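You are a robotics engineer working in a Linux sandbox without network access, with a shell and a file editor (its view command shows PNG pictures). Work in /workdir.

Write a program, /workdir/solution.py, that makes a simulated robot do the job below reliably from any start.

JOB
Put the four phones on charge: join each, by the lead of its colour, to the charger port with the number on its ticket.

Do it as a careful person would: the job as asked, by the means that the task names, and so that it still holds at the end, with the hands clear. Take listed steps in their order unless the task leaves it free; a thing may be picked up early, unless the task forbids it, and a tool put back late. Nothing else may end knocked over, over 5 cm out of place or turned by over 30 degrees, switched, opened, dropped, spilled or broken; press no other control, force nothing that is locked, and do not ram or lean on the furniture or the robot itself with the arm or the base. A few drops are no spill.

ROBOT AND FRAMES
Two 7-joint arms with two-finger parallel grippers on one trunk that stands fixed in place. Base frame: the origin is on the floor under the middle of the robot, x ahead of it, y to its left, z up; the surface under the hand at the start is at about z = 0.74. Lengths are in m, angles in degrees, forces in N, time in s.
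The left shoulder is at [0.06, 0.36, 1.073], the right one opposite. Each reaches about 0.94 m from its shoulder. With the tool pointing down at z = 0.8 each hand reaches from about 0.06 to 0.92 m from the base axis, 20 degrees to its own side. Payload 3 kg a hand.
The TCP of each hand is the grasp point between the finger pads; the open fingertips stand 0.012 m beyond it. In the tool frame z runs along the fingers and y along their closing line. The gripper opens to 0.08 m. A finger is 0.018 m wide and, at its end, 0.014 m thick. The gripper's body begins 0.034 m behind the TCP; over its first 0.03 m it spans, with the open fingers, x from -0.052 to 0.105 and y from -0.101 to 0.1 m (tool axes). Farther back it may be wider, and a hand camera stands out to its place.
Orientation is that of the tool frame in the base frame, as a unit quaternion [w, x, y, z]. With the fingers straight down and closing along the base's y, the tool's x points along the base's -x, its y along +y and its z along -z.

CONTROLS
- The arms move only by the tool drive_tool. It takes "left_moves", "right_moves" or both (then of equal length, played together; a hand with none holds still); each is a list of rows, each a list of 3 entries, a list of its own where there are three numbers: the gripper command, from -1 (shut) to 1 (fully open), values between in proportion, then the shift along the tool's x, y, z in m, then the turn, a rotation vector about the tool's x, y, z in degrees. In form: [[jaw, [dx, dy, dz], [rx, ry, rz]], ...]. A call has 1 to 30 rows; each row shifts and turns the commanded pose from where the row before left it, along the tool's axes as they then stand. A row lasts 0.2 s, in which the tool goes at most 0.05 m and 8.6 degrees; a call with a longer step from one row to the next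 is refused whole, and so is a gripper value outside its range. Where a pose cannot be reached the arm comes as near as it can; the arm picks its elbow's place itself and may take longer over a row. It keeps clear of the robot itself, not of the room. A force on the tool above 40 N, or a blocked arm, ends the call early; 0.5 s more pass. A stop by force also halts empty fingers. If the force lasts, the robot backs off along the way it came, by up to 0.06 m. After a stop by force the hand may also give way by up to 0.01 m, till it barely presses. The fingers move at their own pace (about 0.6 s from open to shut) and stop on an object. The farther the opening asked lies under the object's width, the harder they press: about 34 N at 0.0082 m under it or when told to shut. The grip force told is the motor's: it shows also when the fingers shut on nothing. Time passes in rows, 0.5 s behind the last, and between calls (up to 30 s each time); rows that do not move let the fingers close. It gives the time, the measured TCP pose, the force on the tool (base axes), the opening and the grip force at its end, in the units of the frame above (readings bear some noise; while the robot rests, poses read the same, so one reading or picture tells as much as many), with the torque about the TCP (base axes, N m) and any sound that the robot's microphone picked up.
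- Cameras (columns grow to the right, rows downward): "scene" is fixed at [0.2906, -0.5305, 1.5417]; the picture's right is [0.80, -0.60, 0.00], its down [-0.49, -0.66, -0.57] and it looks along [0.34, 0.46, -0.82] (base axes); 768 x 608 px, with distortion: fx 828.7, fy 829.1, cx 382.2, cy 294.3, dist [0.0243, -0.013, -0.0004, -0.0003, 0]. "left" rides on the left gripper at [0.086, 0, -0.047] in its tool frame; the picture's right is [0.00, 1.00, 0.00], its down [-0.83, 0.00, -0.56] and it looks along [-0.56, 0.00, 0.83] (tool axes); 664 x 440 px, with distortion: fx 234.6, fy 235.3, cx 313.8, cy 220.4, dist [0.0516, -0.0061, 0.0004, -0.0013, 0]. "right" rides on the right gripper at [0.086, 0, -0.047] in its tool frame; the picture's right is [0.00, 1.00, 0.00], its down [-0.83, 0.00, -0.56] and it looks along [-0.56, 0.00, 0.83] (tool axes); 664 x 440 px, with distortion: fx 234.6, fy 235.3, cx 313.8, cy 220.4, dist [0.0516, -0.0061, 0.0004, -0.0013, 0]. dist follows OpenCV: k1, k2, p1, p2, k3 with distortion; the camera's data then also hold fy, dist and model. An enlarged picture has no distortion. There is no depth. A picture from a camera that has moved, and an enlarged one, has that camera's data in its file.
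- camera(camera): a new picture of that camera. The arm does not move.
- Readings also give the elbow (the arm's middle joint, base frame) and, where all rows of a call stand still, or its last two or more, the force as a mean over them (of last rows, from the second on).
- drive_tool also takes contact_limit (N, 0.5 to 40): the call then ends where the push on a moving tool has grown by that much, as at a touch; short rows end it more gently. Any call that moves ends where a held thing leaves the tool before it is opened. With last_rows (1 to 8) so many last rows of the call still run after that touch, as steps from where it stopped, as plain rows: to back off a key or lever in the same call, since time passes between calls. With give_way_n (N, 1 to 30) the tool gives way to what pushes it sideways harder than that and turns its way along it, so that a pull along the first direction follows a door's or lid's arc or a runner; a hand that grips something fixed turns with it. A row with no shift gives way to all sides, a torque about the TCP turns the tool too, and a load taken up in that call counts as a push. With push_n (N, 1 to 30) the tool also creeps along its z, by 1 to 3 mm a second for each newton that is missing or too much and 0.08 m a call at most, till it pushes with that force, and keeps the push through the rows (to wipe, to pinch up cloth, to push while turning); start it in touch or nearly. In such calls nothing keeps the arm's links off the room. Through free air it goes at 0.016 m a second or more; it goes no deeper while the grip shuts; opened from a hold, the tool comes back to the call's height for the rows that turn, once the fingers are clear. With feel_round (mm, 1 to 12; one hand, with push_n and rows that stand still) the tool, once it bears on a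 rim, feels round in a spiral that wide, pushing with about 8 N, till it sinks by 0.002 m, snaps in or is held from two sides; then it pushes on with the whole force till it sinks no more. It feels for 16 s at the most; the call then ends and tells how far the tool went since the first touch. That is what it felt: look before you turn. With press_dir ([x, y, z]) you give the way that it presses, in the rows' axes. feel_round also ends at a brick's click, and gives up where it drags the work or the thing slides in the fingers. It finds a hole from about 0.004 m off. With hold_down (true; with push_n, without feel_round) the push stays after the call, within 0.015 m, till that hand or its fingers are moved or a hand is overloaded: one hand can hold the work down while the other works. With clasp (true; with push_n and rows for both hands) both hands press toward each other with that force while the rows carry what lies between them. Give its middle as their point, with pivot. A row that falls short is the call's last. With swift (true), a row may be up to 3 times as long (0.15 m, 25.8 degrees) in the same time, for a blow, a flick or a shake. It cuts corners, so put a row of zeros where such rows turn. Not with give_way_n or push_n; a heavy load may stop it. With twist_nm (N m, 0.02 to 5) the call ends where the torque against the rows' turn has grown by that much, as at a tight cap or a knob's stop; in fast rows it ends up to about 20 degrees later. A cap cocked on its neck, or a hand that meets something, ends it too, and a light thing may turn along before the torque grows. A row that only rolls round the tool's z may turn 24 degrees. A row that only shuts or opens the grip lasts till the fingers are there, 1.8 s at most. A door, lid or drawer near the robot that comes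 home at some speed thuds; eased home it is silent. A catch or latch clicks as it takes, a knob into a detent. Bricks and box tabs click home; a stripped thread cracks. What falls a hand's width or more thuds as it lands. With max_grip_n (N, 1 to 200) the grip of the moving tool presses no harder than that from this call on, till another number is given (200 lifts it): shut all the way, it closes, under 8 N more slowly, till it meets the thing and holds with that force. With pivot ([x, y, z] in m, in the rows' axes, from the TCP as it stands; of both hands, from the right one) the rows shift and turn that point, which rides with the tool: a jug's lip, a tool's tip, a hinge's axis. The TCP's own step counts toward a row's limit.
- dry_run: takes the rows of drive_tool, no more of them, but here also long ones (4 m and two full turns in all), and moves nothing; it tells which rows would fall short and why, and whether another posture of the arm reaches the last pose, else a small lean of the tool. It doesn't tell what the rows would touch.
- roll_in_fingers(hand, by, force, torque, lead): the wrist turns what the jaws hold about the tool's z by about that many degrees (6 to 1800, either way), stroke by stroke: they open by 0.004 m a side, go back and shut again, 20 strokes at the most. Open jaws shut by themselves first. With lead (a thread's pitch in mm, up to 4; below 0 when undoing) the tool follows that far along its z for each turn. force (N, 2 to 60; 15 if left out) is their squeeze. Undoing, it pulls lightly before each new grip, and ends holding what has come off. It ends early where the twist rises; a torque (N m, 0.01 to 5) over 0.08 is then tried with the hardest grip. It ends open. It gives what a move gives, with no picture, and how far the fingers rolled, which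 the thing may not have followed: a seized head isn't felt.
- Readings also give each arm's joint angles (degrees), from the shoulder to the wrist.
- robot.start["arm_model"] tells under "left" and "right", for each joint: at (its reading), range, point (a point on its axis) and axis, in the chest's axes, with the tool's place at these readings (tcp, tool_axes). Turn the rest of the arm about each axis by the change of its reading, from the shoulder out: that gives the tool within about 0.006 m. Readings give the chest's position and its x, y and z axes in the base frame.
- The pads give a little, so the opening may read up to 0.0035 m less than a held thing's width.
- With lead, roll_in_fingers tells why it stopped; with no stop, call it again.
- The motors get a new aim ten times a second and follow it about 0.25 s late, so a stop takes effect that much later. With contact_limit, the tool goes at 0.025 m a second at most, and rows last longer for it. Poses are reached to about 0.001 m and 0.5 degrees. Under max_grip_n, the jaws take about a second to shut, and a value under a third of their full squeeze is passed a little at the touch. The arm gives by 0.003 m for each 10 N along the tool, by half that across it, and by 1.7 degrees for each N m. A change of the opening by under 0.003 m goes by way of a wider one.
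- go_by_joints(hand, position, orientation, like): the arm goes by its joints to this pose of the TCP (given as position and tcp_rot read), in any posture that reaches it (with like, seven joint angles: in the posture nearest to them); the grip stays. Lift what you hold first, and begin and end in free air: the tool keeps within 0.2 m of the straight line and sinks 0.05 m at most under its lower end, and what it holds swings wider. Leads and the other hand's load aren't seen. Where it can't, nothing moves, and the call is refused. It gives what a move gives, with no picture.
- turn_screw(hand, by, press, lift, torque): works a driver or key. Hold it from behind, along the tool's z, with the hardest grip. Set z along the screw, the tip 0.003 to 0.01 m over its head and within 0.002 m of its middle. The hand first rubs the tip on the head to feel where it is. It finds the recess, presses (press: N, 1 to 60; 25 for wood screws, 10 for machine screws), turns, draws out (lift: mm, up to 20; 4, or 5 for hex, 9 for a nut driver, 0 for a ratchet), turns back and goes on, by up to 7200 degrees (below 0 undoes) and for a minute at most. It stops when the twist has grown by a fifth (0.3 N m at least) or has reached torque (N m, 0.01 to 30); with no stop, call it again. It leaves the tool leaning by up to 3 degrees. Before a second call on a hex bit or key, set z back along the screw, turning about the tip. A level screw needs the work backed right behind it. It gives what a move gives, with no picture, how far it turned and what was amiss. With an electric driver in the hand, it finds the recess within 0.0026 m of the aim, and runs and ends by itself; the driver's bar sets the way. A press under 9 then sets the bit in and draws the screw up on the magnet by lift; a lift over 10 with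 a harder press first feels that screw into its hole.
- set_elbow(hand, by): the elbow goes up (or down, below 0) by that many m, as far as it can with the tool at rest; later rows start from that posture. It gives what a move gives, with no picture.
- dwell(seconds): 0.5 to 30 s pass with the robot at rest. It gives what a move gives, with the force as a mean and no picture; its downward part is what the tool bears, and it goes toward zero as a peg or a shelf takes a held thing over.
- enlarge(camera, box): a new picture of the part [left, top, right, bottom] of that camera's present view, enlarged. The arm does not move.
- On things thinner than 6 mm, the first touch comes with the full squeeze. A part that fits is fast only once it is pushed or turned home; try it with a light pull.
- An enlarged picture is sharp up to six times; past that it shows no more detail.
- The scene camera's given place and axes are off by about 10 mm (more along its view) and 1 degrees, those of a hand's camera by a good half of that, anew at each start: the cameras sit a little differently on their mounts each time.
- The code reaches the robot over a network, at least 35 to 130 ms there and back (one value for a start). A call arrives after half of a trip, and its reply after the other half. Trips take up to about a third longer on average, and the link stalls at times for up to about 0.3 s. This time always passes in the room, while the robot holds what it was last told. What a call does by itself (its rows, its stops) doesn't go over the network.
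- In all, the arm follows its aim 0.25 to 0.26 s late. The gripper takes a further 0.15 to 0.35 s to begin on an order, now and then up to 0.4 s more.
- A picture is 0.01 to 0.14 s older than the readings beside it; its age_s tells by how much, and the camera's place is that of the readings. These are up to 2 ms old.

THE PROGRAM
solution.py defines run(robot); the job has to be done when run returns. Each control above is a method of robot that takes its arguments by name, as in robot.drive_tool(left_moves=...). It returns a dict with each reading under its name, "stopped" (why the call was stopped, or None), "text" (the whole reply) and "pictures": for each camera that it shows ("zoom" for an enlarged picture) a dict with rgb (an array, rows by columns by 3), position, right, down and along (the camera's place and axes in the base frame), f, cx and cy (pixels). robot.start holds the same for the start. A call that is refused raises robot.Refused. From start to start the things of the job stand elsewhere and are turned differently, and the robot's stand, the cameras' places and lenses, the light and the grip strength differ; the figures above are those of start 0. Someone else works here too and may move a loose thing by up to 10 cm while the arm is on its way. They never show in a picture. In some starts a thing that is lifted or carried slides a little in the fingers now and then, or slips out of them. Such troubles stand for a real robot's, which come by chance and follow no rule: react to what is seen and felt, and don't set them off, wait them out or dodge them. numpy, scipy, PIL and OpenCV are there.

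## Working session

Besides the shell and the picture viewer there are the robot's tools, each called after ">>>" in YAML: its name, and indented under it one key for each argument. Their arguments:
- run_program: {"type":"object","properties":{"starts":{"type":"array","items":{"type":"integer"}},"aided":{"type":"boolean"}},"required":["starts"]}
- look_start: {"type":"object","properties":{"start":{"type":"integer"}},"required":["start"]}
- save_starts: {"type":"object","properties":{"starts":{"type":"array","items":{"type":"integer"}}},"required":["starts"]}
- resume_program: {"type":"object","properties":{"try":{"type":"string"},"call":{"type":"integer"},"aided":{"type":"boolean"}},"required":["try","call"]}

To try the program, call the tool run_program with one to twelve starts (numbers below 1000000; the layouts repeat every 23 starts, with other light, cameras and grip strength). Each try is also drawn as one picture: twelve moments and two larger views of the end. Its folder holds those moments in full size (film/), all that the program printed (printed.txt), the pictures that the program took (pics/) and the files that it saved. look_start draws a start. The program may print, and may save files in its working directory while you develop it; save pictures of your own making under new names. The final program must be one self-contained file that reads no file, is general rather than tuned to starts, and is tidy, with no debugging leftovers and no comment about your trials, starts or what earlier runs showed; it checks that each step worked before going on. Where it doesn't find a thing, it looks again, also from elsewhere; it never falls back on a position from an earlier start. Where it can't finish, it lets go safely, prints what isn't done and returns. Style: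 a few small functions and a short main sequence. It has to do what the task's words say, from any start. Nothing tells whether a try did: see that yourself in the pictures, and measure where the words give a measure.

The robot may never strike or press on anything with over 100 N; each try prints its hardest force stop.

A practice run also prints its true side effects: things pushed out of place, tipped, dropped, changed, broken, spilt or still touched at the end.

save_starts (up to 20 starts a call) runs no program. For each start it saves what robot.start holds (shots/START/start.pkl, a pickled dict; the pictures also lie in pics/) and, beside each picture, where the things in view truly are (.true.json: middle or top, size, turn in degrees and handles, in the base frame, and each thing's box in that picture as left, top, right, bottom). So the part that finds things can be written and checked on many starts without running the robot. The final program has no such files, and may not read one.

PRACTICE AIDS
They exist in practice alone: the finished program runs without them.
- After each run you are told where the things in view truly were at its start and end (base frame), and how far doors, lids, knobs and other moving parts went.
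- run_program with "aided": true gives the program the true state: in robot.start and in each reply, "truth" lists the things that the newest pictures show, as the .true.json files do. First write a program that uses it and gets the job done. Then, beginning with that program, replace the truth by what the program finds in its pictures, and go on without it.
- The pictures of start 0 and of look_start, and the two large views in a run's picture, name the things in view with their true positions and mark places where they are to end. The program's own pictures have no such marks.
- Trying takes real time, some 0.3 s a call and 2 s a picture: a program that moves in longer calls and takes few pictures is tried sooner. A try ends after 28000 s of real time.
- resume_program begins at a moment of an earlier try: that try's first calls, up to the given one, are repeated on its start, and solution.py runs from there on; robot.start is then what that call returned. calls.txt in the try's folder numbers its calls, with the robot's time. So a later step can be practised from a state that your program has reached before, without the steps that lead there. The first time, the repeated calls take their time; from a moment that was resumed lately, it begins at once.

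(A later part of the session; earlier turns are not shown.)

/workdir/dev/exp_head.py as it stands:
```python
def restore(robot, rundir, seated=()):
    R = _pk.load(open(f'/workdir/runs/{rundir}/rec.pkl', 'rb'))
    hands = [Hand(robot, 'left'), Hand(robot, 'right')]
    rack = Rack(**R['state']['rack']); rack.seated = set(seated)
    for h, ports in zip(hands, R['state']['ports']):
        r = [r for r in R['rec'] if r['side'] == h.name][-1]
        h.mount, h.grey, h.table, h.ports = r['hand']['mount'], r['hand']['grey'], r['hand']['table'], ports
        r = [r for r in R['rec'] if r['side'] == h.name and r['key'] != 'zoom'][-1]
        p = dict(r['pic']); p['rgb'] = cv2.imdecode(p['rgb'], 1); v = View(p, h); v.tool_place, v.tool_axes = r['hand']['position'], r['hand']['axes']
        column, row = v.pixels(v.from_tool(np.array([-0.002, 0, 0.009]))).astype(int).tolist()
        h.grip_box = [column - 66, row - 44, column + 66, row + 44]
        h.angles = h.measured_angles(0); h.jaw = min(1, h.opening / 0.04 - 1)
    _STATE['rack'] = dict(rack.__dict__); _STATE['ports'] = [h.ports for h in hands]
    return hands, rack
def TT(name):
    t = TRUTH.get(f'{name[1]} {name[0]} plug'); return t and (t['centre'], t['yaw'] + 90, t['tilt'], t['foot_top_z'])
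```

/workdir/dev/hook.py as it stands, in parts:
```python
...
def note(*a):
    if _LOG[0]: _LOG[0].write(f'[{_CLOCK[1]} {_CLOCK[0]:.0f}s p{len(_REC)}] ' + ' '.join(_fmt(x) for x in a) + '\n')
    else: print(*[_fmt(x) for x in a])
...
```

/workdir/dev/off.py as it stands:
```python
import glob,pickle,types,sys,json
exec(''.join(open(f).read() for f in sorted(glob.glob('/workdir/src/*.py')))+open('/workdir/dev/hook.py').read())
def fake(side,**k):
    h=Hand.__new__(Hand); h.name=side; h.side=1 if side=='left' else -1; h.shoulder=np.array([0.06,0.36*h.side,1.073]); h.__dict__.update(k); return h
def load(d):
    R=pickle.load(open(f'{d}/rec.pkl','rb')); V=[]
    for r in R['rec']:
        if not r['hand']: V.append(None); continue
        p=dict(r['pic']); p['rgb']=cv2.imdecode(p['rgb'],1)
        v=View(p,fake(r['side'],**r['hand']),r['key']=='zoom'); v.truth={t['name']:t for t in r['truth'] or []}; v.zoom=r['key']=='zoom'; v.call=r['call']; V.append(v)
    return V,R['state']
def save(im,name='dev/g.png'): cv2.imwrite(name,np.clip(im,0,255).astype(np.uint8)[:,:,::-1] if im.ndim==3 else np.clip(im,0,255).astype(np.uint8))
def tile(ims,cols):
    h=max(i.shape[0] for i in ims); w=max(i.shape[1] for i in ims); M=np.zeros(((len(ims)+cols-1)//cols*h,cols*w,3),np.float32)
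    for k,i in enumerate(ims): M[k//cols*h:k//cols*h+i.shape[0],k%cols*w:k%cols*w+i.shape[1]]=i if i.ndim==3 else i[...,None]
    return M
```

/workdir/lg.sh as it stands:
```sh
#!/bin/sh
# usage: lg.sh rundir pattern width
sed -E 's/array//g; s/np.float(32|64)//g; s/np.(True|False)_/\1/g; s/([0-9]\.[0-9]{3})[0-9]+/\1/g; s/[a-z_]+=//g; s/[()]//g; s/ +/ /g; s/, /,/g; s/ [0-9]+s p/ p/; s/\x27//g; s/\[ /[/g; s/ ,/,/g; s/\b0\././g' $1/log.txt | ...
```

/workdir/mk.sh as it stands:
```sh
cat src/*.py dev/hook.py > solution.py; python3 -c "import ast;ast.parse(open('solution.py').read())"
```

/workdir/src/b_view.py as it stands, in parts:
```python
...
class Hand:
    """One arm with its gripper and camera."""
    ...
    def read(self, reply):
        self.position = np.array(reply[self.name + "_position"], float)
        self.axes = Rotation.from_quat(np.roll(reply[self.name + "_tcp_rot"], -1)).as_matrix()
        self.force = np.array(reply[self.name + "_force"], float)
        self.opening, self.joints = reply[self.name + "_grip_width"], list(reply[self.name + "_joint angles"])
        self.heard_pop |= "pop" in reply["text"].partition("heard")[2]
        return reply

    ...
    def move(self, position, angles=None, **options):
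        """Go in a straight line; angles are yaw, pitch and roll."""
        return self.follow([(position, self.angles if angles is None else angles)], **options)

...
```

```bash
cd /workdir && cat src/z_main.py
```

```text
# ---------------------------------------------------------------- the job

@dataclass(eq=False)
class Lead:
    colour: str
    plugs: dict = field(default_factory=dict)  # by kind, the loose plugs that the last survey showed
    landings: list = field(default_factory=list)  # where its free plug has been set down so far
    put_aside: int = 0  # how often it was laid aside
    tries: int = 0  # rounds since it last got on
    rounds: int = 0  # rounds in all

    def seated(self, rack):
        return [(self.colour, kind) for kind in BODY if (self.colour, kind) in rack.seated]

    def is_far(self, rack):
        """Whether it lies so far from its ports that it has to cross other leads."""
        return any(distance(plug.place, rack.port(*plug.name)) > SPAN for plug in self.plugs.values())

    def is_in_the_way(self, rack, leads):
        """Whether it lies in front of the rack while leads that belong there are still to be done."""
        in_front = any(abs(rack.local(plug.place)[1]) < rack.half_width + 0.035 for plug in self.plugs.values())
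        return (in_front and self.is_far(rack) and not self.seated(rack) and self.put_aside < 2
                and any(other.plugs and not other.is_far(rack) for other in leads))

    def covers(self, rack, other):
        """How far the other lead's plugs lie within the stretch that this one will cover."""
        right, left = sorted(rack.local(rack.port(self.colour, kind))[1] for kind in BODY)
        places = [rack.local(plug.place)[1] for plug in other.plugs.values()]
        return sum(max(0.0, min(place - right, left - place) + 0.05) for place in places)


def next_lead(rack, todo):
    """A lead that is begun or in the way comes first, then those near their ports, the least covering first."""
    def rank(lead):
        covered = sum(lead.covers(rack, other) for other in todo if other is not lead and not other.is_far(rack))
        return lead.rounds // 12, not lead.seated(rack), not lead.is_in_the_way(rack, todo), lead.is_far(rack), covered

    return min(todo, key=rank)


def hand_for(hands, rack, plug):
    """The hand that best takes a plug to its port, or else the one that best reaches the plug."""
    def ease(hand):
        awkward = wrist_yaw(hand, plug.place, plug.yaw) is None
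        both = min(reach_to_port(hand, rack, plug.name), reach_at(hand, rack, plug.place))
        return (1, both - 0.1 * awkward) if both > 0.018 else (0, reach_at(hand, rack, plug.place))

    return max(hands, key=ease)


def call_up(hands, hand):
    """The hand, with the other one out of its way."""
    hands[hand is hands[0]].park()
    return hand


def pick_up(hand, rack, sought, tries, strides):
    """Look closely at a plug and lift it by its body, or else by its lead up to so many strides behind it."""
    tolerated = 2 + 2 * max(0, tries - 4)
    plug, plan = look_closely(hand, rack, sought)
    if plug is None and tries == 0:
        raise Trouble(f"the {sought.kind} {sought.colour} plug is not where it was")
    grasps = list(body_grasps(hand, rack, plug, plan, tolerated)) if plug and not plug.on_edge else []
    plug = plug or sought
    path = trace_lead(plan, plug.colour, plug.place - 0.012 * heading(plug.yaw), plug.yaw + 180)[:strides]
    SHOWPATH(plan, path)
    grasp = choose(hand, grasps + list(lead_grasps(hand, rack, plug.colour, plan, path, 0.012, tolerated)))
    take(hand, grasp)
    if not -0.003 < hand.opening - BODY[plug.kind][1] < 0.0005:
        grasp.hold = None  # not held by its flat sides
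    hand.rise(step=0.015)
    return hand, plug, grasp


def pick_up_anywhere(hands, rack, plans, lead):
    """Lift a lead whose plugs can't be had, by the piece of it that lies most in the clear."""
    spots = table_spots(hands[0], rack)[0]
    near = np.any([plan.at(cv2.dilate(plan.colours[lead.colour], np.ones((11, 11))), spots) > 0.9 for plan in plans], axis=0)
    if not near.any():
        raise Trouble(f"the {lead.colour} lead is not to be seen")
    spot = spots[near][room_at(plans, spots[near], lead.colour).argmax()]
    hand = call_up(hands, max(hands, key=lambda hand: reach_at(hand, rack, spot)))
    plan = Plan(look_down(hand, rack, spot, 0.19), rack, spot, (0.12, 0.12), 0.0006)
    paths = [trace_lead(plan, lead.colour, spot, yaw) for yaw in range(0, 360, 60)]
    grasp = choose(hand, [grasp for path in paths for grasp in lead_grasps(hand, rack, lead.colour, plan, path, 0.08, lead.tries)])
    take(hand, grasp)
    hand.rise(step=0.015)
    return hand, Plug(lead.colour, "narrow", spot, grasp.yaw), grasp


def unplug(hands, rack, name):
    hand = call_up(hands, max(hands, key=lambda hand: reach_to_port(hand, rack, name)))
    grasp = take_at_port(hand, rack, name)
    carry(hand, [(grasp.position - 0.02 * rack.inward, grasp.angles)], step=0.003)
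    hand.heard_pop = False
    hand.rise(step=0.015)
    return hand, Plug(*name, rack.port(*name), rack.yaw), grasp


def take_lead(hands, rack, plans, lead, in_the_way):
    """Get hold of a lead by the end that suits best; later tries go for the other end, or for any part."""
    def taker(plug):
        own_side = [hand for hand in hands if hand.side * rack.local(plug.place)[1] >= 0]
        return hand_for(own_side if in_the_way else hands, rack, plug)

    def cost(plug):
        hand = taker(plug)
        direct = reach_to_port(hand, rack, plug.name) > 0.018 and wrist_yaw(hand, plug.place, plug.yaw) is not None
        landing = landing_place(hands, rack, plans, hand, plug.name, lead.landings)[0]
        return landing + 0.1 * (not direct) + 0.02 * (plug.kind == "wide") + 0.3 * max(0, plug.misfit - 0.25)

    if lead.seated(rack):
        return unplug(hands, rack, lead.seated(rack)[0])
    if lead.tries % 5 == 4 or not lead.plugs and lead.tries > 1:
        return pick_up_anywhere(hands, rack, plans, lead)
    if not lead.plugs:
        raise Trouble(f"no {lead.colour} plug is to be seen")
    plug = sorted(lead.plugs.values(), key=cost)[lead.tries % 5 // 2 % len(lead.plugs)]
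    return pick_up(call_up(hands, taker(plug)), rack, plug, lead.tries, 40)


def start_lead(hands, rack, plans, lead, in_the_way):
    """Lift a lead clear of all others. The held plug goes into its port, or else the lead is laid aside."""
    hand, plug, grasp = take_lead(hands, rack, plans, lead, in_the_way)
    lead.tries = -1
    if in_the_way or grasp.hold is None:
        lead.put_aside += 1
        middle, partner = free_area(rack, plans, hand, lead.colour), lead.plugs.get(other_kind(plug.kind), plug)
        to_partner = np.copysign(0.035, (partner.place - plug.place) @ heading(plug.yaw + 90)) * rack.left
        lay_out(hand, rack, grasp, middle + to_partner + 0.04 * rack.inward, middle - to_partner)
        return lay_down(hand, rack, middle - to_partner, grasp)
    lead.landings.append(landing_place(hands, rack, plans, hand, plug.name, lead.landings)[1])
    lay_out(hand, rack, grasp, lead.landings[-1], before_port(rack, plug.name))
    if not insert(hand, rack, plug, grasp.hold):
        lay_down(hand, rack, free_spot(hands, rack, plans, hand, plug, lead.landings[-1]), grasp)


def finish_lead(hands, rack, plans, lead):
    """Put a lead's second plug into its port, or lay it where it can be taken better."""
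    if not lead.plugs:
        raise Trouble(f"the loose {lead.colour} plug is not to be seen")
    sought, = lead.plugs.values()
    hand, plug, grasp = pick_up(call_up(hands, hand_for(hands, rack, sought)), rack, sought, lead.tries, 24)
    if grasp.hold is not None and insert(hand, rack, plug, grasp.hold):
        lead.tries = -1
    else:
        lay_down(hand, rack, free_spot(hands, rack, plans, hand, plug, rack.port(*lead.seated(rack)[0])), grasp)


def check_seated(hands, rack):
    """Look at each plug in its port, and press home those that may not be; one that is gone is struck off."""
    for name in sorted(rack.seated, key=lambda name: rack.port(*name)[1]):
        hand = call_up(hands, max(hands, key=lambda hand: reach_to_port(hand, rack, name)))
        if not looks_seated(hand, rack, name):
            press_again(hand, rack, name)
    for hand in hands:
        hand.heard_pop = False


def retreat(robot, hands, rack):
    """Let go of whatever is held, and take both hands away from the rack."""
    for hand in sorted(hands, key=lambda hand: hand.position[2]):
        for _ in range(2):
            try:
                if rack:
                    come_free(hand, rack)
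                hand.park()
                break
            except (Trouble, robot.Refused) as trouble:
                note("TROUBLE in retreat", trouble)
                hand.jaw = min(1.0, (hand.opening + 0.007) / 0.04 - 1)


def connect_leads(robot, hands, rack):
    """Work on the leads until all plugs are in their ports, or nothing helps any more."""
    shifts = [(0, 0), (-0.04, 0.05), (0.03, -0.08), (-0.08, -0.03), (0.02, 0.1)]
    leads = [Lead(colour) for colour in HUES]
    for _ in range(70):
        lead = None
        try:
            if len(rack.seated) == 8 or any(hand.heard_pop for hand in hands):
                check_seated(hands, rack)
            todo = [lead for lead in leads if len(lead.seated(rack)) < 2]
            if all(lead.rounds >= 30 for lead in todo):
                return
            plans = survey(hands, rack, shifts[max(lead.tries for lead in todo) % len(shifts)])
            for lead in todo:
                lead.plugs = find_plugs(plans, rack, lead.colour)
            lead = next_lead(rack, todo)
            note("== survey", lead.colour, lead.tries, [(p.kind, np.round(np.array(rack.local(p.place)) * 1000), round(p.yaw), round(float(p.misfit), 2)) for p in lead.plugs.values()])
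            if lead.seated(rack) and lead.tries < 4:
                finish_lead(hands, rack, plans, lead)
            else:
                start_lead(hands, rack, plans, lead, lead.is_in_the_way(rack, todo))
        except (Trouble, robot.Refused) as trouble:
            note("TROUBLE", trouble)
            retreat(robot, hands, rack)
            if lead and isinstance(trouble, NoGrasp):
                lead.tries += 1
        if lead:
            lead.tries, lead.rounds = lead.tries + 1, lead.rounds + 1


def find_work(robot, hands):
    """The rack with all that is to be known of it, from other viewpoints if need be; or None."""
    for aside in (0, 0.03, -0.03, 0.015):
        try:
            return study_rack(hands, aside)
        except (Trouble, robot.Refused) as trouble:
            note("TROUBLE", trouble)
            retreat(robot, hands, None)
    return None


def run(robot):
    hands = [Hand(robot, "left"), Hand(robot, "right")]
    rack = find_work(robot, hands)
    if rack is None:
        print("Nothing is plugged in: the phones, the charger or the tickets could not be made out.")
        return
    _STATE["rack"] = dict(rack.__dict__); _STATE["ports"] = [h.ports for h in hands]
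    connect_leads(robot, hands, rack)
    retreat(robot, hands, rack)
    note("END", len(rack.seated), set(product(HUES, BODY)) - rack.seated)
    for colour, kind in sorted(set(product(HUES, BODY)) - rack.seated):
        print(f"Not done: the {kind} {colour} plug is not in its port.")
```

View /workdir/start0/pics/000_scene.png

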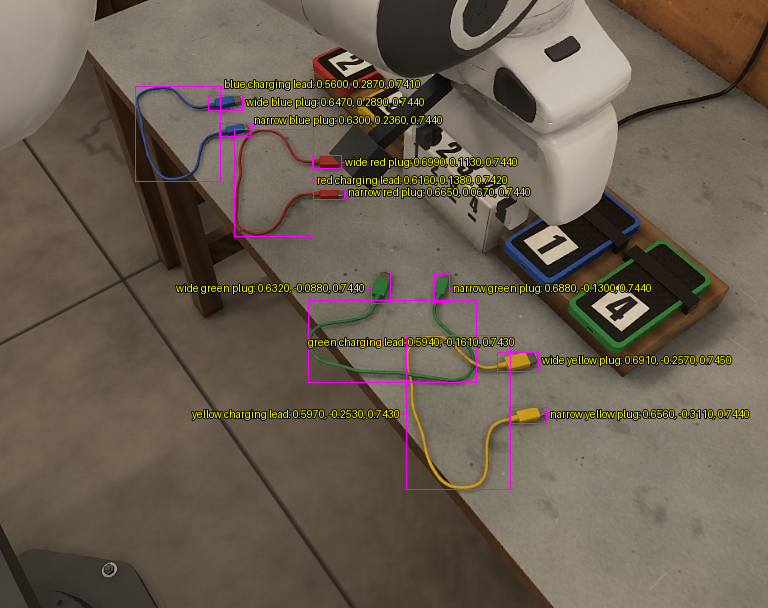

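```bash
cd /workdir && ./st.sh 018; for r in 0 1 3 10; do echo "--- $r"; ./sm.sh runs/018_$r | cut -c1-230; done; cat sm.sh; cat st.sh; cat dev/ed.py; cat dev/t20.py
```

```text
runs/018_start0 rounds 11 troubles 0 pops 0 miss 0 pressed 1 stops 0 [406 716s p68] END 8 set()
runs/018_start1 rounds 12 troubles 1 pops 0 miss 0 pressed 0 stops 1 [421 744s p71] END 8 set()
runs/018_start10 rounds 18 troubles 7 pops 1 miss 0 pressed 0 stops 0 [509 908s p87] END 8 set()
runs/018_start3 rounds 21 troubles 6 pops 3 miss 10 pressed 2 stops 0 [785 1234s p125] END 8 set()
--- 0

--- 1

--- 3

--- 10

#!/bin/sh
# short story of a run: sm.sh rundir [fromcall] [tocall]
./lg.sh $1 "survey|TROUBLE|TEXT|STOP|push|END|grasp|lay|pressed|unwound|CRASH" 170 | awk -F'[[ ]' -v a=${2:-0} -v b=${3:-9999} '$2>=a && $2<=b' | sed -E 's/== survey/==/; s/ ahead 3 / /; s/\.([] ,])/\1/g; s/narrow/n/g; s/wide/w/g; s/the fingers //; s/grasp (.)[a-z]* /\1 /; s/push .*True.*/IN/; s/push .*False.*/MISS/; s/layout [a-z]+,(.) [a-z]+ [-0-9.]+ (\[.*\]).*/L\1 \2/; s/([0-9]{2})\.[0-9]+/\1/g; s/ True//; s/,0\]/]/; s/unwound.*/unw/; s/cant get at.*/NOGRASP/; s/ +\]/]/g' | awk '/==/{printf "\n%s", $0; k=0; next}{sub(/^\[[0-9]+ p[0-9]+\] /,""); if ($0 ~ /^L[nw] / && !k) next; k=1; printf " | %s", $0}' | cut -c1-200; echo
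#!/bin/sh
# one line per run
for d in runs/$1_*; do echo "$d rounds $(grep -c '== survey' $d/log.txt) troubles $(grep -c TROUBLE $d/log.txt) pops $(grep -c 'heard: .*pop' $d/log.txt) miss $(grep push $d/log.txt | grep -c False) pressed $(grep -c pressed $d/log.txt) stops $(grep -c STOPPED $d/log.txt) $(grep END $d/log.txt | cut -c1-100)"; done
def sub(f,a,b,n=1):
    s=open(f).read(); assert s.count(a)>=1,(f,a); open(f,'w').write(s.replace(a,b) if n==0 else s.replace(a,b,n))
def between(f,a,b,new):
    s=open(f).read(); i=s.index(a); j=s.index(b,i) if b else len(s); open(f,'w').write(s[:i]+new+s[j:])
H,V,C,D,E,Z=['/workdir/src/'+n for n in ('a_head.py','b_view.py','c_rack.py','d_plugs.py','e_act.py','z_main.py')]
exec(open('/workdir/dev/off.py').read())
import time
def load1(R,k):
    r=R['rec'][k-1]; p=dict(r['pic']); p['rgb']=cv2.imdecode(p['rgb'],1)
    return View(p,fake(r['side'],**r['hand']),r['key']=='zoom')
for a in sys.argv[1:]:
    d,k,done=a.split(':'); k=int(k); R=pickle.load(open(f'/workdir/runs/{d.replace("_","_start")}/rec.pkl','rb')); S=R['state']
    rack=Rack(**S['rack']); rack.seated={(c,kk) for c in HUES if c[0] in done for kk in BODY}
    vs=sorted([load1(R,k-1),load1(R,k)],key=lambda v:-v.hand.side); hands=[v.hand for v in vs]
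    for h,p in zip(hands,S['ports']): h.ports=p
    plans=[Plan(v,rack,v.hand.position+[0.03,0,0],(0.2,0.35),0.001) for v in vs]
    leads=[Lead(c,find_plugs(plans,rack,c)) for c in HUES if c[0] not in done]
    print(a,'centre',rack.middle[1].round(3),'next',next_lead(rack,leads).colour,[(l.colour,l.is_far(rack),l.is_in_the_way(rack,leads)) for l in leads])
    for l in leads:
        for p in l.plugs.values():
            h=hand_for(hands,rack,p)
            if reach_to_port(h,rack,p.name)>0.018 and (done or not l.is_far(rack)): landing_place(hands,rack,plans,h,p.name,[])
        if l.is_in_the_way(rack,leads): free_area(rack,plans,h,l.colour)sed: can't read runs/018_0/log.txt: No such file or directory
sed: can't read runs/018_1/log.txt: No such file or directory
sed: can't read runs/018_3/log.txt: No such file or directory
sed: can't read runs/018_10/log.txt: No such file or directory
```

```bash
cd /workdir && for r in 0 1 3 10; do echo "--- $r"; ./sm.sh runs/018_start$r | cut -c1-200; done
```

```text
--- 0

[68 p21] == yellow 0 [w,[-68,-216],-20,.16,n,[-102,-272],-22,.18] | r 0 [-21 10] | lay aside [-106 -442]
[94 p24] == blue 0 [w,[-113,328],-20,.15,n,[-129,275],-16,.16] | l 0 [-18 10] | lay aside [-106 442]
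[121 p27] == red 0 [w,[-60,152],-36,.14,n,[-93,107],-34,.15] | l 0 [-36 10] | Ln [-134 65] | IN
[151 p31] == red 0 [w,[-161,61],-51,.16] | r 0 [-51 10] | IN
[176 p35] == green 0 [w,[-117,-52],81,.17,n,[-63,-93],69,.18] | r 14 [56 3 -4] | Ln [-134 -84] | IN
[206 p39] == green 0 [w,[-99,-125],51,.16] | r 0 [52 10] | IN
[230 p43] == blue 0 [w,[-103,482],-24,.15,n,[-66,411],-4,.17] | l 0 [-6 10] | Lw [-134 214] | IN
[263 p47] == blue 0 [n,[-143,224],64,.15] | r 0 [64 10] | IN
[290 p51] == yellow 0 [w,[-97,-436],36,.16,n,[-66,-474],-6,.15] | r 2 [38 10] ahead 0 | Lw [-134 204] | IN
[323 p55] == yellow 0 [n,[-111,164],75,.16] | l 47 [24] ahead 48 False | lay [-116 223]
[344 p58] == yellow 1 [n,[-188,253],94,.24] | l 9 [81 10] ahead 0 | IN | r 0 [- 10] | pressed blue,n .011 [.296 .046 .896] | END 8 set

--- 1

[68 p21] == blue 0 [w,[-93,254],6,.17,n,[-86,198],8,.19] | l 0 [6 10] | lay aside [-106 442]
[94 p24] == yellow 0 [w,[-112,-269],-18,.23,n,[-126,-322],-16,.24] | r 0 [-17 10] | TEXT [heard: thud] | lay aside [-106 -442] | STOPPED stopped in row 1 right hand: the held thing left the tool; the 
[116 p27] == yellow 0 [w,[-106,-289],-26,.19,n,[-127,-322],-15,.24] | r 0 [-26 10] | lay aside [-106 -442]
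[142 p30] == red 0 [w,[-93,208],2,.15,n,[-52,63],-46,.17] | l 12 [-36 10 4] | Ln [-134 65] | IN
[172 p34] == red 0 [w,[-138,52],-42,.15] | r 0 [-42 10] | IN
[198 p38] == green 0 [w,[-94,-89],3,.18,n,[-106,-159],-3,.2] | r 0 [-5 10] | Ln [-134 -84] | IN
[227 p42] == green 0 [w,[-107,-67],76,.2] | r 0 [78 10] | IN
[252 p46] == blue 0 [w,[-87,449],45,.19,n,[-44,436],16,.18] | unw | l 44 [54] ahead 28 False | lay aside [-106 442]
[278 p49] == blue 0 [w,[-106,484],74,.16,n,[-62,387],22,.24] | l 0 [74 10] | Lw [-134 223] | IN
[307 p53] == blue 0 [n,[-128,200],56,.19] | r 0 [57 10] | IN
[334 p57] == yellow 0 [w,[-96,-432],46,.17,n,[-63,-464],-3,.16] | r 0 [-2 10] | Ln [-134 263] | IN
[366 p61] == yellow 0 [w,[-143,269],18,.3] | r 0 [20 10] | IN | END 8 set

--- 3

[68 p21] == blue 0 [w,[-42,323],-9,.16,n,[-50,268],-8,.19] | l 0 [-9 10] | lay aside [-106 442]
[95 p24] == red 0 [w,[-76,63],-38,.13,n,[-108,17],-36,.14] | l 0 [-36 10] | Ln [-134 84] | IN
[125 p28] == red 0 [w,[-139,70],-38,.19] | r 0 [-34 10] | IN
[153 p32] == green 0 [w,[-71,-58],16,.16,n,[-53,-111],18,.2] | r 0 [20 10] | Ln [-134 -84] | IN
[187 p36] == green 0 [w,[-115,-131],56,.16] | r 0 [54 10] | IN
[215 p40] == blue 0 [w,[-104,481],-20,.16,n,[-64,421],2,.16] | l 0 [- 10] | Lw [-134 214] | IN
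[251 p44] == blue 0 [n,[-142,225],64,.17] | r 0 [66 10] | MISS | MISS | MISS | MISS | IN
[316 p52] == yellow 0 [w,[,-351],28,.17,n,[29,-398],32,.2] | r 0 [32 10] | Lw [-134 204] | MISS | MISS | MISS | lay [-116 174]
[381 p61] == yellow 0 [w,[-115,174],-18,.16,n,[-153,226],12,.28] | l 16 [38 10] | Ln [-125 343] | IN
[414 p65] == yellow 0 [] | TROUBLE the loose yellow plug is not to be seen
[422 p67] == yellow 1 [w,[-10,112],-8,.41] | TROUBLE NOGRASP
[437 p71] == yellow 3 [] | TROUBLE the loose yellow plug is not to be seen
[445 p73] == yellow 4 [] | l 0 [- 10] | TEXT [heard: pop] | Ln [-97 393] | MISS | IN
[483 p77] == yellow 0 [w,[-128,171],168,.27] | r 2 [178 10] ahead 0 | TEXT [heard: pop] | IN | r 0 [- 10] | pressed blue,n .011 [-.195 -.191 1.324] | l 0 [- 10] | TROUBLE shut on something other than 
[586 p95] == yellow 0 [n,[5,119],84,.2] | TROUBLE NOGRASP
[598 p98] == yellow 2 [n,[5,122],80,.2] | TROUBLE NOGRASP
[610 p101] == yellow 4 [n,[4,117],84,.2] | r 0 [- 10] | TEXT [heard: pop] | Lw [-134 253] | IN
[639 p104] == yellow 0 [n,[-96,233],98,.32] | l 18 [74 10 -4] | lay [-134 204]
[661 p107] == yellow 1 [n,[-129,213],63,.29] | l 44 [68] ahead 28 False | lay [-116 263]
[684 p110] == yellow 2 [n,[-139,257],76,.36] | l 2 [75 17] | lay [-144 154]
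[706 p113] == yellow 3 [n,[-143,174],58,.22] | l 0 [58 10] | MISS | MISS | IN | l 0 [- 10] | pressed yellow,n .011 [2.726 -.698 -.116] | END 8 set

--- 10

[68 p21] == blue 0 [w,[-146,277],30,.12,n,[-117,235],28,.14] | l 0 [32 10] | lay aside [-106 442]
[94 p24] == yellow 0 [w,[-68,-251],-18,.16,n,[-101,-295],-18,.17] | r 46 [-25] ahead 28 False | lay aside [-106 -442]
[121 p27] == red 0 [w,[-89,112],-28,.11,n,[-115,62],-30,.12] | TEXT [left hand out of reach,approached as far as the arm can: row 5 row 5: joint 1 at its end 1 is at the shoulder; short by .025 m and 
[131 p29] == red 1 [w,[-89,112],-27,.12,n,[-115,62],-30,.13] | TEXT [left hand out of reach,approached as far as the arm can: row 7 row 7: joint 1 at its end 1 is at the shoulder; short by .023 m and 
[141 p31] == red 2 [w,[-90,112],-30,.12,n,[-115,62],-27,.14] | r 0 [-28 10] | Lw [-134 244] | IN
[172 p35] == red 0 [n,[-131,237],58,.13] | l 0 [57 10] | IN
[196 p39] == green 0 [w,[-15,-145],6,.16,n,[-9,-201],4,.18] | r 7 [4 17] ahead 9 | Ln [-134 -55] | IN
[226 p43] == green 0 [w,[-107,-167],42,.15] | r 2 [42 17] | IN
[251 p47] == blue 0 [w,[-104,483],-24,.14,n,[-67,419],-3,.15] | l 0 [-6 10] | Lw [-163 -164] | TEXT [left hand out of reach,approached as far as the arm can: row 2 row 2: joint 1 at its end 1 is at th
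[276 p50] == blue 0 [w,[-161,-30],-105,.23,n,[-138,-62],-118,.19] | TEXT [left hand out of reach,approached as far as the arm can: row 6 row 6: joint 1 at its end 1 is at the shoulder; short by .032 m
[287 p52] == blue 1 [w,[-160,-24],-106,.25,n,[-137,-61],-120,.21] | l 0 [-105 10] | Lw [-172 -114] | IN
[319 p56] == blue 0 [n,[-184,-109],-42,.33] | TROUBLE NOGRASP
[331 p59] == blue 2 [n,[-192,-105],147,.34] | TROUBLE NOGRASP
[343 p62] == blue 4 [n,[-184,-107],-39,.3] | l 0 [- 10] | TEXT [heard: pop] | Lw [-172 214] | IN
[371 p65] == blue 0 [n,[-170,190],68,.13] | r 0 [69 10] | IN
[395 p69] == yellow 0 [w,[-103,-428],63,.27,n,[-40,-472],-3,.16] | r 6 [81 10] | Lw [-163 144] | lay [-116 5]
[425 p73] == yellow 0 [w,[-114,3],9,.13,n,[-137,105],48,.17] | l 0 [51 10] | Ln [-116 363] | IN
[456 p77] == yellow 0 [w,[-111,368],38,.14] | l 0 [36 10] | IN | END 8 set
```

```bash
cd /workdir && python dev/top.py 2 0.75 018_0:43,51 018_1:46,57 018_3:40,52 018_10:47,56 && python -c "
from PIL import Image; print(Image.open('dev/g.png').size)"; cat dev/top.py
```

```text
(1650, 1080)
# usage: top.py cols scale run:idx,idx ...  (idx = second picture of a survey pair, as in the log)
exec(open('/workdir/dev/off.py').read())
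cols=int(sys.argv[1]); sc=float(sys.argv[2]); ims=[]
def load1(R,k):
    r=R['rec'][k-1]; p=dict(r['pic']); p['rgb']=cv2.imdecode(p['rgb'],1)
    return View(p,fake(r['side'],**r['hand']),r['key']=='zoom')
for a in sys.argv[3:]:
    d,ks=a.split(':'); R=pickle.load(open(f'/workdir/runs/{d.replace("_","_start")}/rec.pkl','rb')); rack=Rack(**R['state']['rack'])
    for k in map(int,ks.split(',')):
        px=0.001/sc; H,W=int(0.36/px),int(1.1/px)
        pts=grid(np.array([*(rack.middle+0.09*rack.inward+0.55*rack.left)[:2],0.744]),-px*rack.inward,-px*rack.left,(H,W))
        vs=sorted([load1(R,k-1),load1(R,k)],key=lambda v:-v.hand.side)
        A,B=[v.sample(pts,v.rgb/v.hand.grey*130)[0] for v in vs]
        im=np.clip(np.where((np.arange(W)<W//2)[None,:,None],A,B),0,255).astype(np.uint8).copy()
        for l in np.arange(-.5,.51,.1):
            for dd in (0,-.1,-.2): cv2.drawMarker(im,(int((0.55-l)/px),int((0.09-dd)/px)),(255,255,255),0,4,1)
        cv2.putText(im,f'{d}:{k}',(3,14),0,0.45,(255,255,255),1); ims.append(im)
save(tile(ims,cols),'/workdir/dev/g.png')
```

View /workdir/dev/g.png

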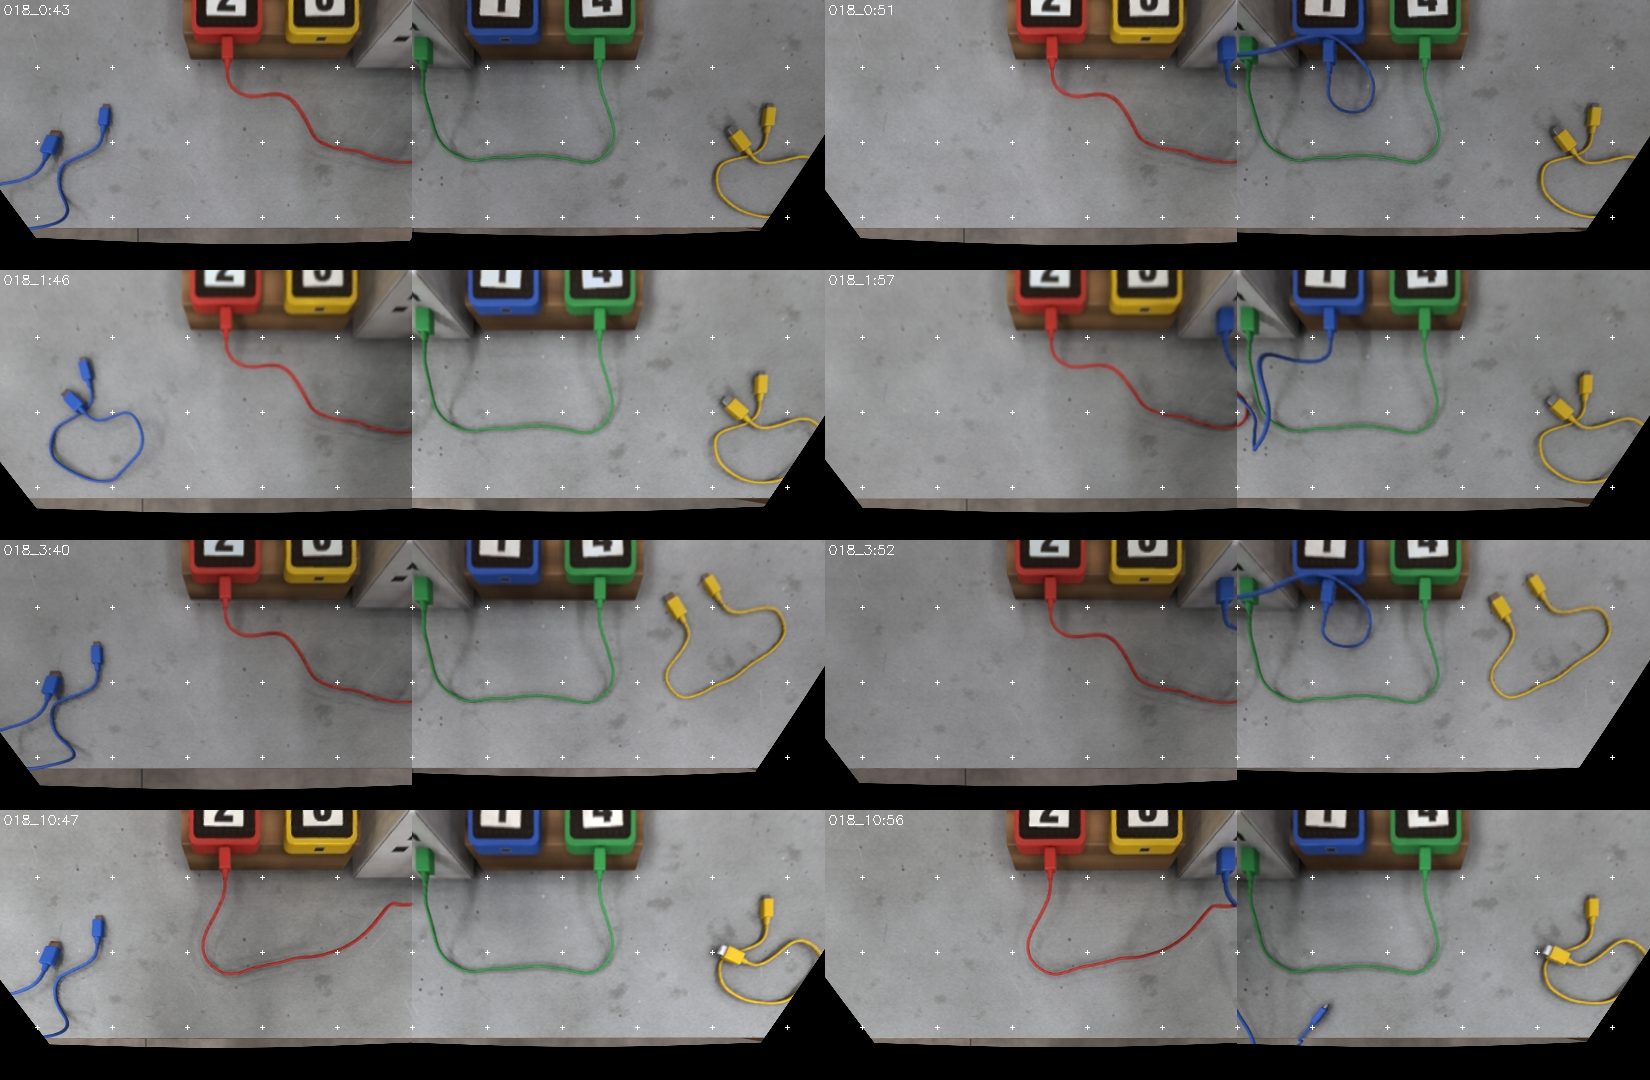

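```bash
cd /workdir && cp -r src src_v5 && cat mkx.sh; ls dev | tr '\n' ' '; grep -n " left " runs/018_start10/trace.txt | awk '{print $1, $0}' | sed -E 's/^[0-9]+:([0-9]+) .*-> (\[[^]]*\]) F.* J (\[[^]]*\]).*/\1 \2 \3/' | sed -n 18,48p | cut -c1-120
```

```text
cat src/*.py dev/hook.py dev/exp_head.py $1 > solution.py; python3 -c "import ast;ast.parse(open('solution.py').read())"
base.py cal1.pkl cal1.py col.py dims.py e1.py e2.py e3.py e4.py e5.py e6.py ed.py exp_head.py g.png g2.png geo.py grid.py hook.py m_a.png m_b.png m_c.png mont.py off.py pl.py pm.py pv.py rack.py sh.py t1.py t2.py t20.py t21.py t22.py t23.py t3.py t4.py t5.py t6.py tl.py top.py x1.py x2.py 75 [0.61, 0.2343, 0.7659] [ 48  39 -29 125  34  17  25]
76 [0.6103, 0.2343, 0.7539] [ 46  41 -27 124  35  16  24]
77 [0.6102, 0.2343, 0.7539] [ 46  41 -27 124  35  16  24]
78 [0.6097, 0.2347, 0.845] [ 58  30 -41 128  26  25  30]
79 [0.7335, 0.305, 1.2569] [ 98  -5 -91 106  -9  34   5]
80 [0.7584, 0.3675, 1.2559] [ 112  -13 -107  101  -20   36   12]
82 [0.5582, 0.4093, 0.9511] [ 69 -10 -79 149 -24  14  12]
83 [0.6548, 0.436, 0.8445] [ 131  -34 -141  121  -42   27   21]
84 [0.6497, 0.4375, 0.8449] [ 131  -33 -140  122  -42   27   20]
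85 [0.6485, 0.4381, 0.7639] [ 131  -46 -143  117  -61   25   32]
86 [0.6493, 0.4374, 0.7552] [ 131  -48 -143  116  -63   26   34]
87 [0.6492, 0.4376, 0.7549] [ 131  -48 -143  116  -63   26   34]
88 [0.6493, 0.4376, 0.8459] [ 121  -39 -130  121  -53   33   28]
92 [0.6582, 0.1951, 0.9398] [ 144  -39 -120  106  -37   61   38]
95 [0.4518, 0.4607, 0.9988] [ 49 -40 -62 148 -41  61  16]
119 [0.659, 0.1953, 0.939] [ 145  -38 -122  106  -36   61   37]
123 [0.7036, 0.0434, 0.8647] [164 -87 -93  69 -79  94  53]
124 [0.4496, 0.4618, 1.0004] [ 70 -81 -70 144 -68  94  36]
129 [0.6212, 0.2442, 0.9391] [121 -73 -89 113 -72  86  54]
133 [0.7014, 0.0422, 0.8619] [164 -88 -92  70 -80  94  54]
134 [0.451, 0.4611, 1.0005] [ 70 -81 -70 144 -68  94  36]
139 [0.6897, 0.116, 0.9383] [148 -73 -95  88 -71  87  54]
142 [0.4507, 0.4588, 1.0008] [ 70 -80 -70 144 -68  93  36]
170 [0.6601, 0.1953, 0.9383] [133 -71 -93 102 -70  85  53]
174 [0.6933, 0.1963, 0.8535] [ 142  -78 -101   88  -70   86   46]
177 [0.6246, 0.1933, 0.8463] [ 142  -47 -120  115  -66   56  117]
178 [0.6257, 0.1934, 0.7837] [ 152  -48 -133  114  -66   47  119]
179 [0.6249, 0.193, 0.7653] [ 155  -49 -137  113  -66   44  119]
180 [0.6257, 0.1931, 0.755] [ 156  -50 -138  112  -67   44  120]
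181 [0.6256, 0.193, 0.7551] [ 156  -50 -138  112  -66   44  119]
182 [0.6254, 0.1932, 0.8443] [ 147  -42 -126  116  -60   50  114]
```

```bash
cd /workdir && cat dev/exp_head.py; cat > dev/x3.py <<'EOF'
def experiment(robot):
    L, R = Hand(robot, "left"), Hand(robot, "right")
    def j(t, h=L): note(t, np.round(h.position, 3), np.round(h.joints))
    def wind(h, n):
        s = np.array([1, h.side, 1])
        for p, a in [((.61,.23,.845),(30,10,0)), ((.7335,.305,1.257),(-5,40,0)), ((.758,.3675,1.256),(0,40,0)), ((.558,.409,.951),(0,20,0)), ((.655,.436,.845),(0,10,0))][:n]:
            h.move(np.array(p) * s, (a[0] * h.side, a[1], 0), step=0.03); j('  w', h)
    def gbj(h, p, like):
        t = _CLOCK[0]
        h.read(robot.go_by_joints(hand=h.name, position=list(p), orientation=[0, 0, 1, 0], like=like)); h.angles = np.zeros(3); j(f'gbj {_CLOCK[0]-t:.1f}s', h)
    wind(L, 5)
    L.move(np.array([.68,.42,.94]), (0,0,0)); j('fwd')
    t = _CLOCK[0]; L.read(robot.set_elbow(hand='left', by=0.3)); j(f'elbow {_CLOCK[0]-t:.1f}s')
    gbj(L, (.62,.47,.97), [10, 20, 0, 110, 0, 50, 10])
    gbj(L, (.66,.2,.94), [-15, 20, 0, 110, 0, 50, -15])
    wind(L, 5)
    gbj(L, (.66,.2,.94), [-15, 20, 0, 110, 0, 50, -15])
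    wind(L, 3)
    gbj(L, (.66,.2,.94), [-15, 20, 0, 110, 0, 50, -15])
    wind(L, 1)
    L.move(np.array([.68,.42,.94]), (0,0,0)); j('fwd')
    t = _CLOCK[0]; L.read(robot.set_elbow(hand='left', by=0.3)); j(f'elbow {_CLOCK[0]-t:.1f}s')
    gbj(L, (.6,.52,.96), [15, 15, 0, 120, 0, 50, 15])
    wind(R, 5)
    gbj(R, (.66,-.2,.94), [15, 20, 0, 110, 0, 50, 15])
    gbj(R, (.6,-.52,.96), [-15, 15, 0, 120, 0, 50, -15])
EOF
```

```text
def restore(robot, rundir, seated=()):
    R = _pk.load(open(f'/workdir/runs/{rundir}/rec.pkl', 'rb'))
    hands = [Hand(robot, 'left'), Hand(robot, 'right')]
    rack = Rack(**R['state']['rack']); rack.seated = set(seated)
    for h, ports in zip(hands, R['state']['ports']):
        r = [r for r in R['rec'] if r['side'] == h.name][-1]
        h.mount, h.grey, h.table, h.ports = r['hand']['mount'], r['hand']['grey'], r['hand']['table'], ports
        r = [r for r in R['rec'] if r['side'] == h.name and r['key'] != 'zoom'][-1]
        p = dict(r['pic']); p['rgb'] = cv2.imdecode(p['rgb'], 1); v = View(p, h); v.tool_place, v.tool_axes = r['hand']['position'], r['hand']['axes']
        column, row = v.pixels(v.from_tool(np.array([-0.002, 0, 0.009]))).astype(int).tolist()
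        h.grip_box = [column - 66, row - 44, column + 66, row + 44]
        h.angles = h.measured_angles(0); h.jaw = min(1, h.opening / 0.04 - 1)
    _STATE['rack'] = dict(rack.__dict__); _STATE['ports'] = [h.ports for h in hands]
    return hands, rack
def TT(name):
    t = TRUTH.get(f'{name[1]} {name[0]} plug'); return t and (t['centre'], t['yaw'] + 90, t['tilt'], t['foot_top_z'])
```

```bash
cd /workdir && sed -i 's/^def experiment(robot):/def _run(robot):/' dev/x3.py && sh mkx.sh dev/x3.py && echo ok
```

```text
ok
```

>>> run_program:
  starts: [10]

```text
start 10: the program ran to its end; ended at 63 s after 30 calls; force stops 0; side effects: none; picture: runs/019_start10/film.png
truly, at the start (base frame, m): red charging lead middle [0.584, 0.087, 0.742]; wide red plug middle [0.67, 0.072, 0.744], turned -119.0 degrees; narrow red plug middle [0.643, 0.023, 0.744], turned -119.0 degrees; yellow charging lead middle [0.595, -0.285, 0.743]; wide yellow plug middle [0.689, -0.29, 0.748], turned -108.0 degrees; narrow yellow plug middle [0.658, -0.334, 0.744], turned -109.0 degrees; blue charging lead middle [0.556, 0.175, 0.742]; wide blue plug middle [0.614, 0.237, 0.744], turned -60.0 degrees; narrow blue plug middle [0.642, 0.194, 0.744], turned -62.0 degrees; green charging lead middle [0.664, -0.22, 0.742]; wide green plug middle [0.744, -0.185, 0.744], turned -85.0 degrees; narrow green plug middle [0.748, -0.241, 0.744], turned -85.0 degrees
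truly, at the end (base frame, m): red charging lead middle [0.584, 0.087, 0.742]; wide red plug middle [0.67, 0.072, 0.744], turned -119.0 degrees; narrow red plug middle [0.643, 0.023, 0.744], turned -119.0 degrees; yellow charging lead middle [0.595, -0.285, 0.743]; wide yellow plug middle [0.689, -0.29, 0.748], turned -108.0 degrees; narrow yellow plug middle [0.658, -0.334, 0.744], turned -109.0 degrees; blue charging lead middle [0.556, 0.175, 0.742]; wide blue plug middle [0.614, 0.237, 0.744], turned -60.0 degrees; narrow blue plug middle [0.642, 0.194, 0.744], turned -62.0 degrees; green charging lead middle [0.664, -0.22, 0.742]; wide green plug middle [0.744, -0.185, 0.744], turned -85.0 degrees; narrow green plug middle [0.748, -0.241, 0.744], turned -85.0 degrees
```

```bash
cd /workdir && cut -c1-150 runs/019_start10/log.txt
```

```text
[1 3s p0] w [0.61 0.23 0.845] [ 18. 22. -4. 129. -14. 23. 57.]
[2 6s p0] w [0.735 0.306 1.257] [ 11. 0. -6. 106. 1. 34. -1.]
[3 7s p0] w [0.757 0.367 1.257] [ 8. 4. -9. 101. 2. 35. -2.]
[4 11s p0] w [0.559 0.409 0.95 ] [ 6. -2. -11. 149. 6. 13. -11.]
[5 12s p0] w [0.656 0.435 0.844] [ 3. 26. -9. 123. 14. 22. -17.]
[6 13s p0] fwd [0.679 0.421 0.942] [ 7. 22. -13. 110. 6. 49. -10.]
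[7 14s p0] TEXT ['left hand out of reach, approached as far as the arm can: row 1']
[7 14s p0] elbow 0.8s [0.679 0.421 0.941] [ 7. 22. -13. 110. 6. 49. -10.]
[8 16s p0] gbj 1.4s [0.62 0.47 0.971] [-10. 10. -1. 121. 1. 49. -12.]
[9 18s p0] gbj 2.2s [0.66 0.201 0.94 ] [ 13. 21. 2. 110. -1. 49. 15.]
[10 20s p0] w [0.61 0.23 0.845] [ 23. 22. -9. 129. -10. 22. 53.]
[11 23s p0] w [0.733 0.306 1.256] [ 18. 0. -13. 106. 0. 34. -0.]
[12 25s p0] w [0.757 0.366 1.256] [ 14. 4. -15. 102. 4. 34. -3.]
[13 28s p0] w [0.558 0.408 0.95 ] [ 12. -3. -17. 150. 4. 13. -10.]
[14 30s p0] w [0.655 0.436 0.845] [ 9. 27. -15. 123. 20. 23. -22.]
[15 32s p0] gbj 2.4s [0.66 0.201 0.94 ] [ 13. 21. 2. 111. -1. 48. 16.]
[16 34s p0] w [0.61 0.23 0.845] [ 23. 22. -9. 129. -9. 23. 53.]
[17 39s p0] w [0.734 0.304 1.256] [ 17. 0. -12. 106. 1. 34. -1.]
[18 40s p0] w [0.758 0.369 1.257] [ 14. 4. -15. 102. 3. 34. -2.]
[19 41s p0] gbj 1.3s [0.659 0.199 0.938] [ 14. 21. 2. 111. -1. 48. 16.]
[20 43s p0] w [0.611 0.232 0.847] [ 23. 22. -9. 129. -9. 23. 52.]
[21 45s p0] fwd [0.68 0.42 0.94] [ -3. 21. -3. 110. 1. 49. -6.]
[22 46s p0] TEXT ['left hand out of reach, approached as far as the arm can: row 1']
[22 46s p0] elbow 0.9s [0.68 0.42 0.941] [ -3. 21. -3. 110. 1. 49. -6.]
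[23 47s p0] gbj 1.3s [0.6 0.52 0.96] [-16. 10. 0. 123. -0. 47. -16.]
[24 49s p0] w [ 0.61 -0.23 0.845] [ 14. 22. -1. 129. -18. 23. 59.]
[25 53s p0] w [ 0.734 -0.307 1.256] [ 7. 0. -2. 106. 1. 34. -1.]
[26 54s p0] w [ 0.758 -0.368 1.257] [ 4. 4. -5. 101. 2. 34. -2.]
[27 57s p0] w [ 0.557 -0.408 0.95 ] [ 2. -3. -8. 150. 6. 13. -11.]
[28 59s p0] w [ 0.656 -0.436 0.845] [ -0. 26. -7. 124. 11. 21. -16.]
[29 60s p0] gbj 1.5s [ 0.66 -0.2 0.94] [ 15. 21. -0. 110. 0. 49. 15.]
[30 63s p0] gbj 2.4s [ 0.6 -0.519 0.96 ] [-14. 10. -3. 122. 1. 47. -17.]
```

```bash
cd /workdir; sh mk.sh; ls shots | tr '\n' ' '; cat dev/off.py; python - <<'EOF'
import json,glob
f=sorted(glob.glob('/workdir/shots/1/**/*scene*.true.json',recursive=True))[0]
d=json.load(open(f)); print(type(d)); 
for t in (d if isinstance(d,list) else d['things'] if 'things' in d else d.values()): print(str(t)[:160])
EOF
```

```text
0 1 10 11 12 13 14 15 16 17 18 19 2 20 21 22 3 4 5 6 7 8 9 import glob,pickle,types,sys,json
exec(''.join(open(f).read() for f in sorted(glob.glob('/workdir/src/*.py')))+open('/workdir/dev/hook.py').read())
def fake(side,**k):
    h=Hand.__new__(Hand); h.name=side; h.side=1 if side=='left' else -1; h.shoulder=np.array([0.06,0.36*h.side,1.073]); h.__dict__.update(k); return h
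def load(d):
    R=pickle.load(open(f'{d}/rec.pkl','rb')); V=[]
    for r in R['rec']:
        if not r['hand']: V.append(None); continue
        p=dict(r['pic']); p['rgb']=cv2.imdecode(p['rgb'],1)
        v=View(p,fake(r['side'],**r['hand']),r['key']=='zoom'); v.truth={t['name']:t for t in r['truth'] or []}; v.zoom=r['key']=='zoom'; v.call=r['call']; V.append(v)
    return V,R['state']
def save(im,name='dev/g.png'): cv2.imwrite(name,np.clip(im,0,255).astype(np.uint8)[:,:,::-1] if im.ndim==3 else np.clip(im,0,255).astype(np.uint8))
def tile(ims,cols):
    h=max(i.shape[0] for i in ims); w=max(i.shape[1] for i in ims); M=np.zeros(((len(ims)+cols-1)//cols*h,cols*w,3),np.float32)
    for k,i in enumerate(ims): M[k//cols*h:k//cols*h+i.shape[0],k%cols*w:k%cols*w+i.shape[1]]=i if i.ndim==3 else i[...,None]
    return M
<class 'dict'>
{'name': 'red charging lead', 'centre': [0.616, -0.012, 0.743], 'corners': [[0.596, -0.095, 0.742], [0.634, -0.096, 0.742], [0.626, 0.069, 0.742], [0.59, 0.07, 
{'name': 'wide red plug', 'centre': [0.697, 0.021, 0.744], 'size': [0.016, 0.008, 0.044], 'yaw': -87.0, 'tilt': 90, 'foot_top_z': [0.74, 0.748], 'box': [391, 37
{'name': 'narrow red plug', 'centre': [0.699, -0.035, 0.744], 'size': [0.012, 0.008, 0.04], 'yaw': -87.0, 'tilt': 90, 'foot_top_z': [0.74, 0.748], 'box': [419, 
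{'name': 'yellow charging lead', 'centre': [0.561, -0.364, 0.741], 'corners': [[0.554, -0.447, 0.742], [0.599, -0.289, 0.742], [0.56, -0.281, 0.742], [0.519, -0
{'name': 'wide yellow plug', 'centre': [0.648, -0.359, 0.744], 'size': [0.016, 0.008, 0.044], 'yaw': -107.0, 'tilt': 90, 'foot_top_z': [0.74, 0.748], 'box': [57
{'name': 'narrow yellow plug', 'centre': [0.632, -0.413, 0.744], 'size': [0.012, 0.008, 0.04], 'yaw': -106.0, 'tilt': 90, 'foot_top_z': [0.74, 0.748], 'box': [6
{'name': 'blue charging lead', 'centre': [0.589, 0.124, 0.743], 'corners': [[0.577, 0.042, 0.742], [0.616, 0.045, 0.744], [0.598, 0.206, 0.742], [0.553, 0.201, 
{'name': 'wide blue plug', 'centre': [0.667, 0.164, 0.744], 'size': [0.016, 0.008, 0.044], 'yaw': -83.0, 'tilt': 90, 'foot_top_z': [0.74, 0.748], 'box': [319, 3
{'name': 'narrow blue plug', 'centre': [0.673, 0.108, 0.745], 'size': [0.012, 0.008, 0.04], 'yaw': -83.0, 'tilt': 87, 'foot_top_z': [0.74, 0.75], 'box': [343, 3
{'name': 'green charging lead', 'centre': [0.574, -0.212, 0.743], 'corners': [[0.578, -0.298, 0.747], [0.645, -0.181, 0.744], [0.562, -0.127, 0.742], [0.542, -0
{'name': 'wide green plug', 'centre': [0.665, -0.179, 0.744], 'size': [0.016, 0.008, 0.044], 'yaw': -86.0, 'tilt': 90, 'foot_top_z': [0.74, 0.748], 'box': [468,
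{'name': 'narrow green plug', 'centre': [0.653, -0.249, 0.744], 'size': [0.012, 0.008, 0.04], 'yaw': -95.0, 'tilt': 90, 'foot_top_z': [0.74, 0.749], 'box': [501
```

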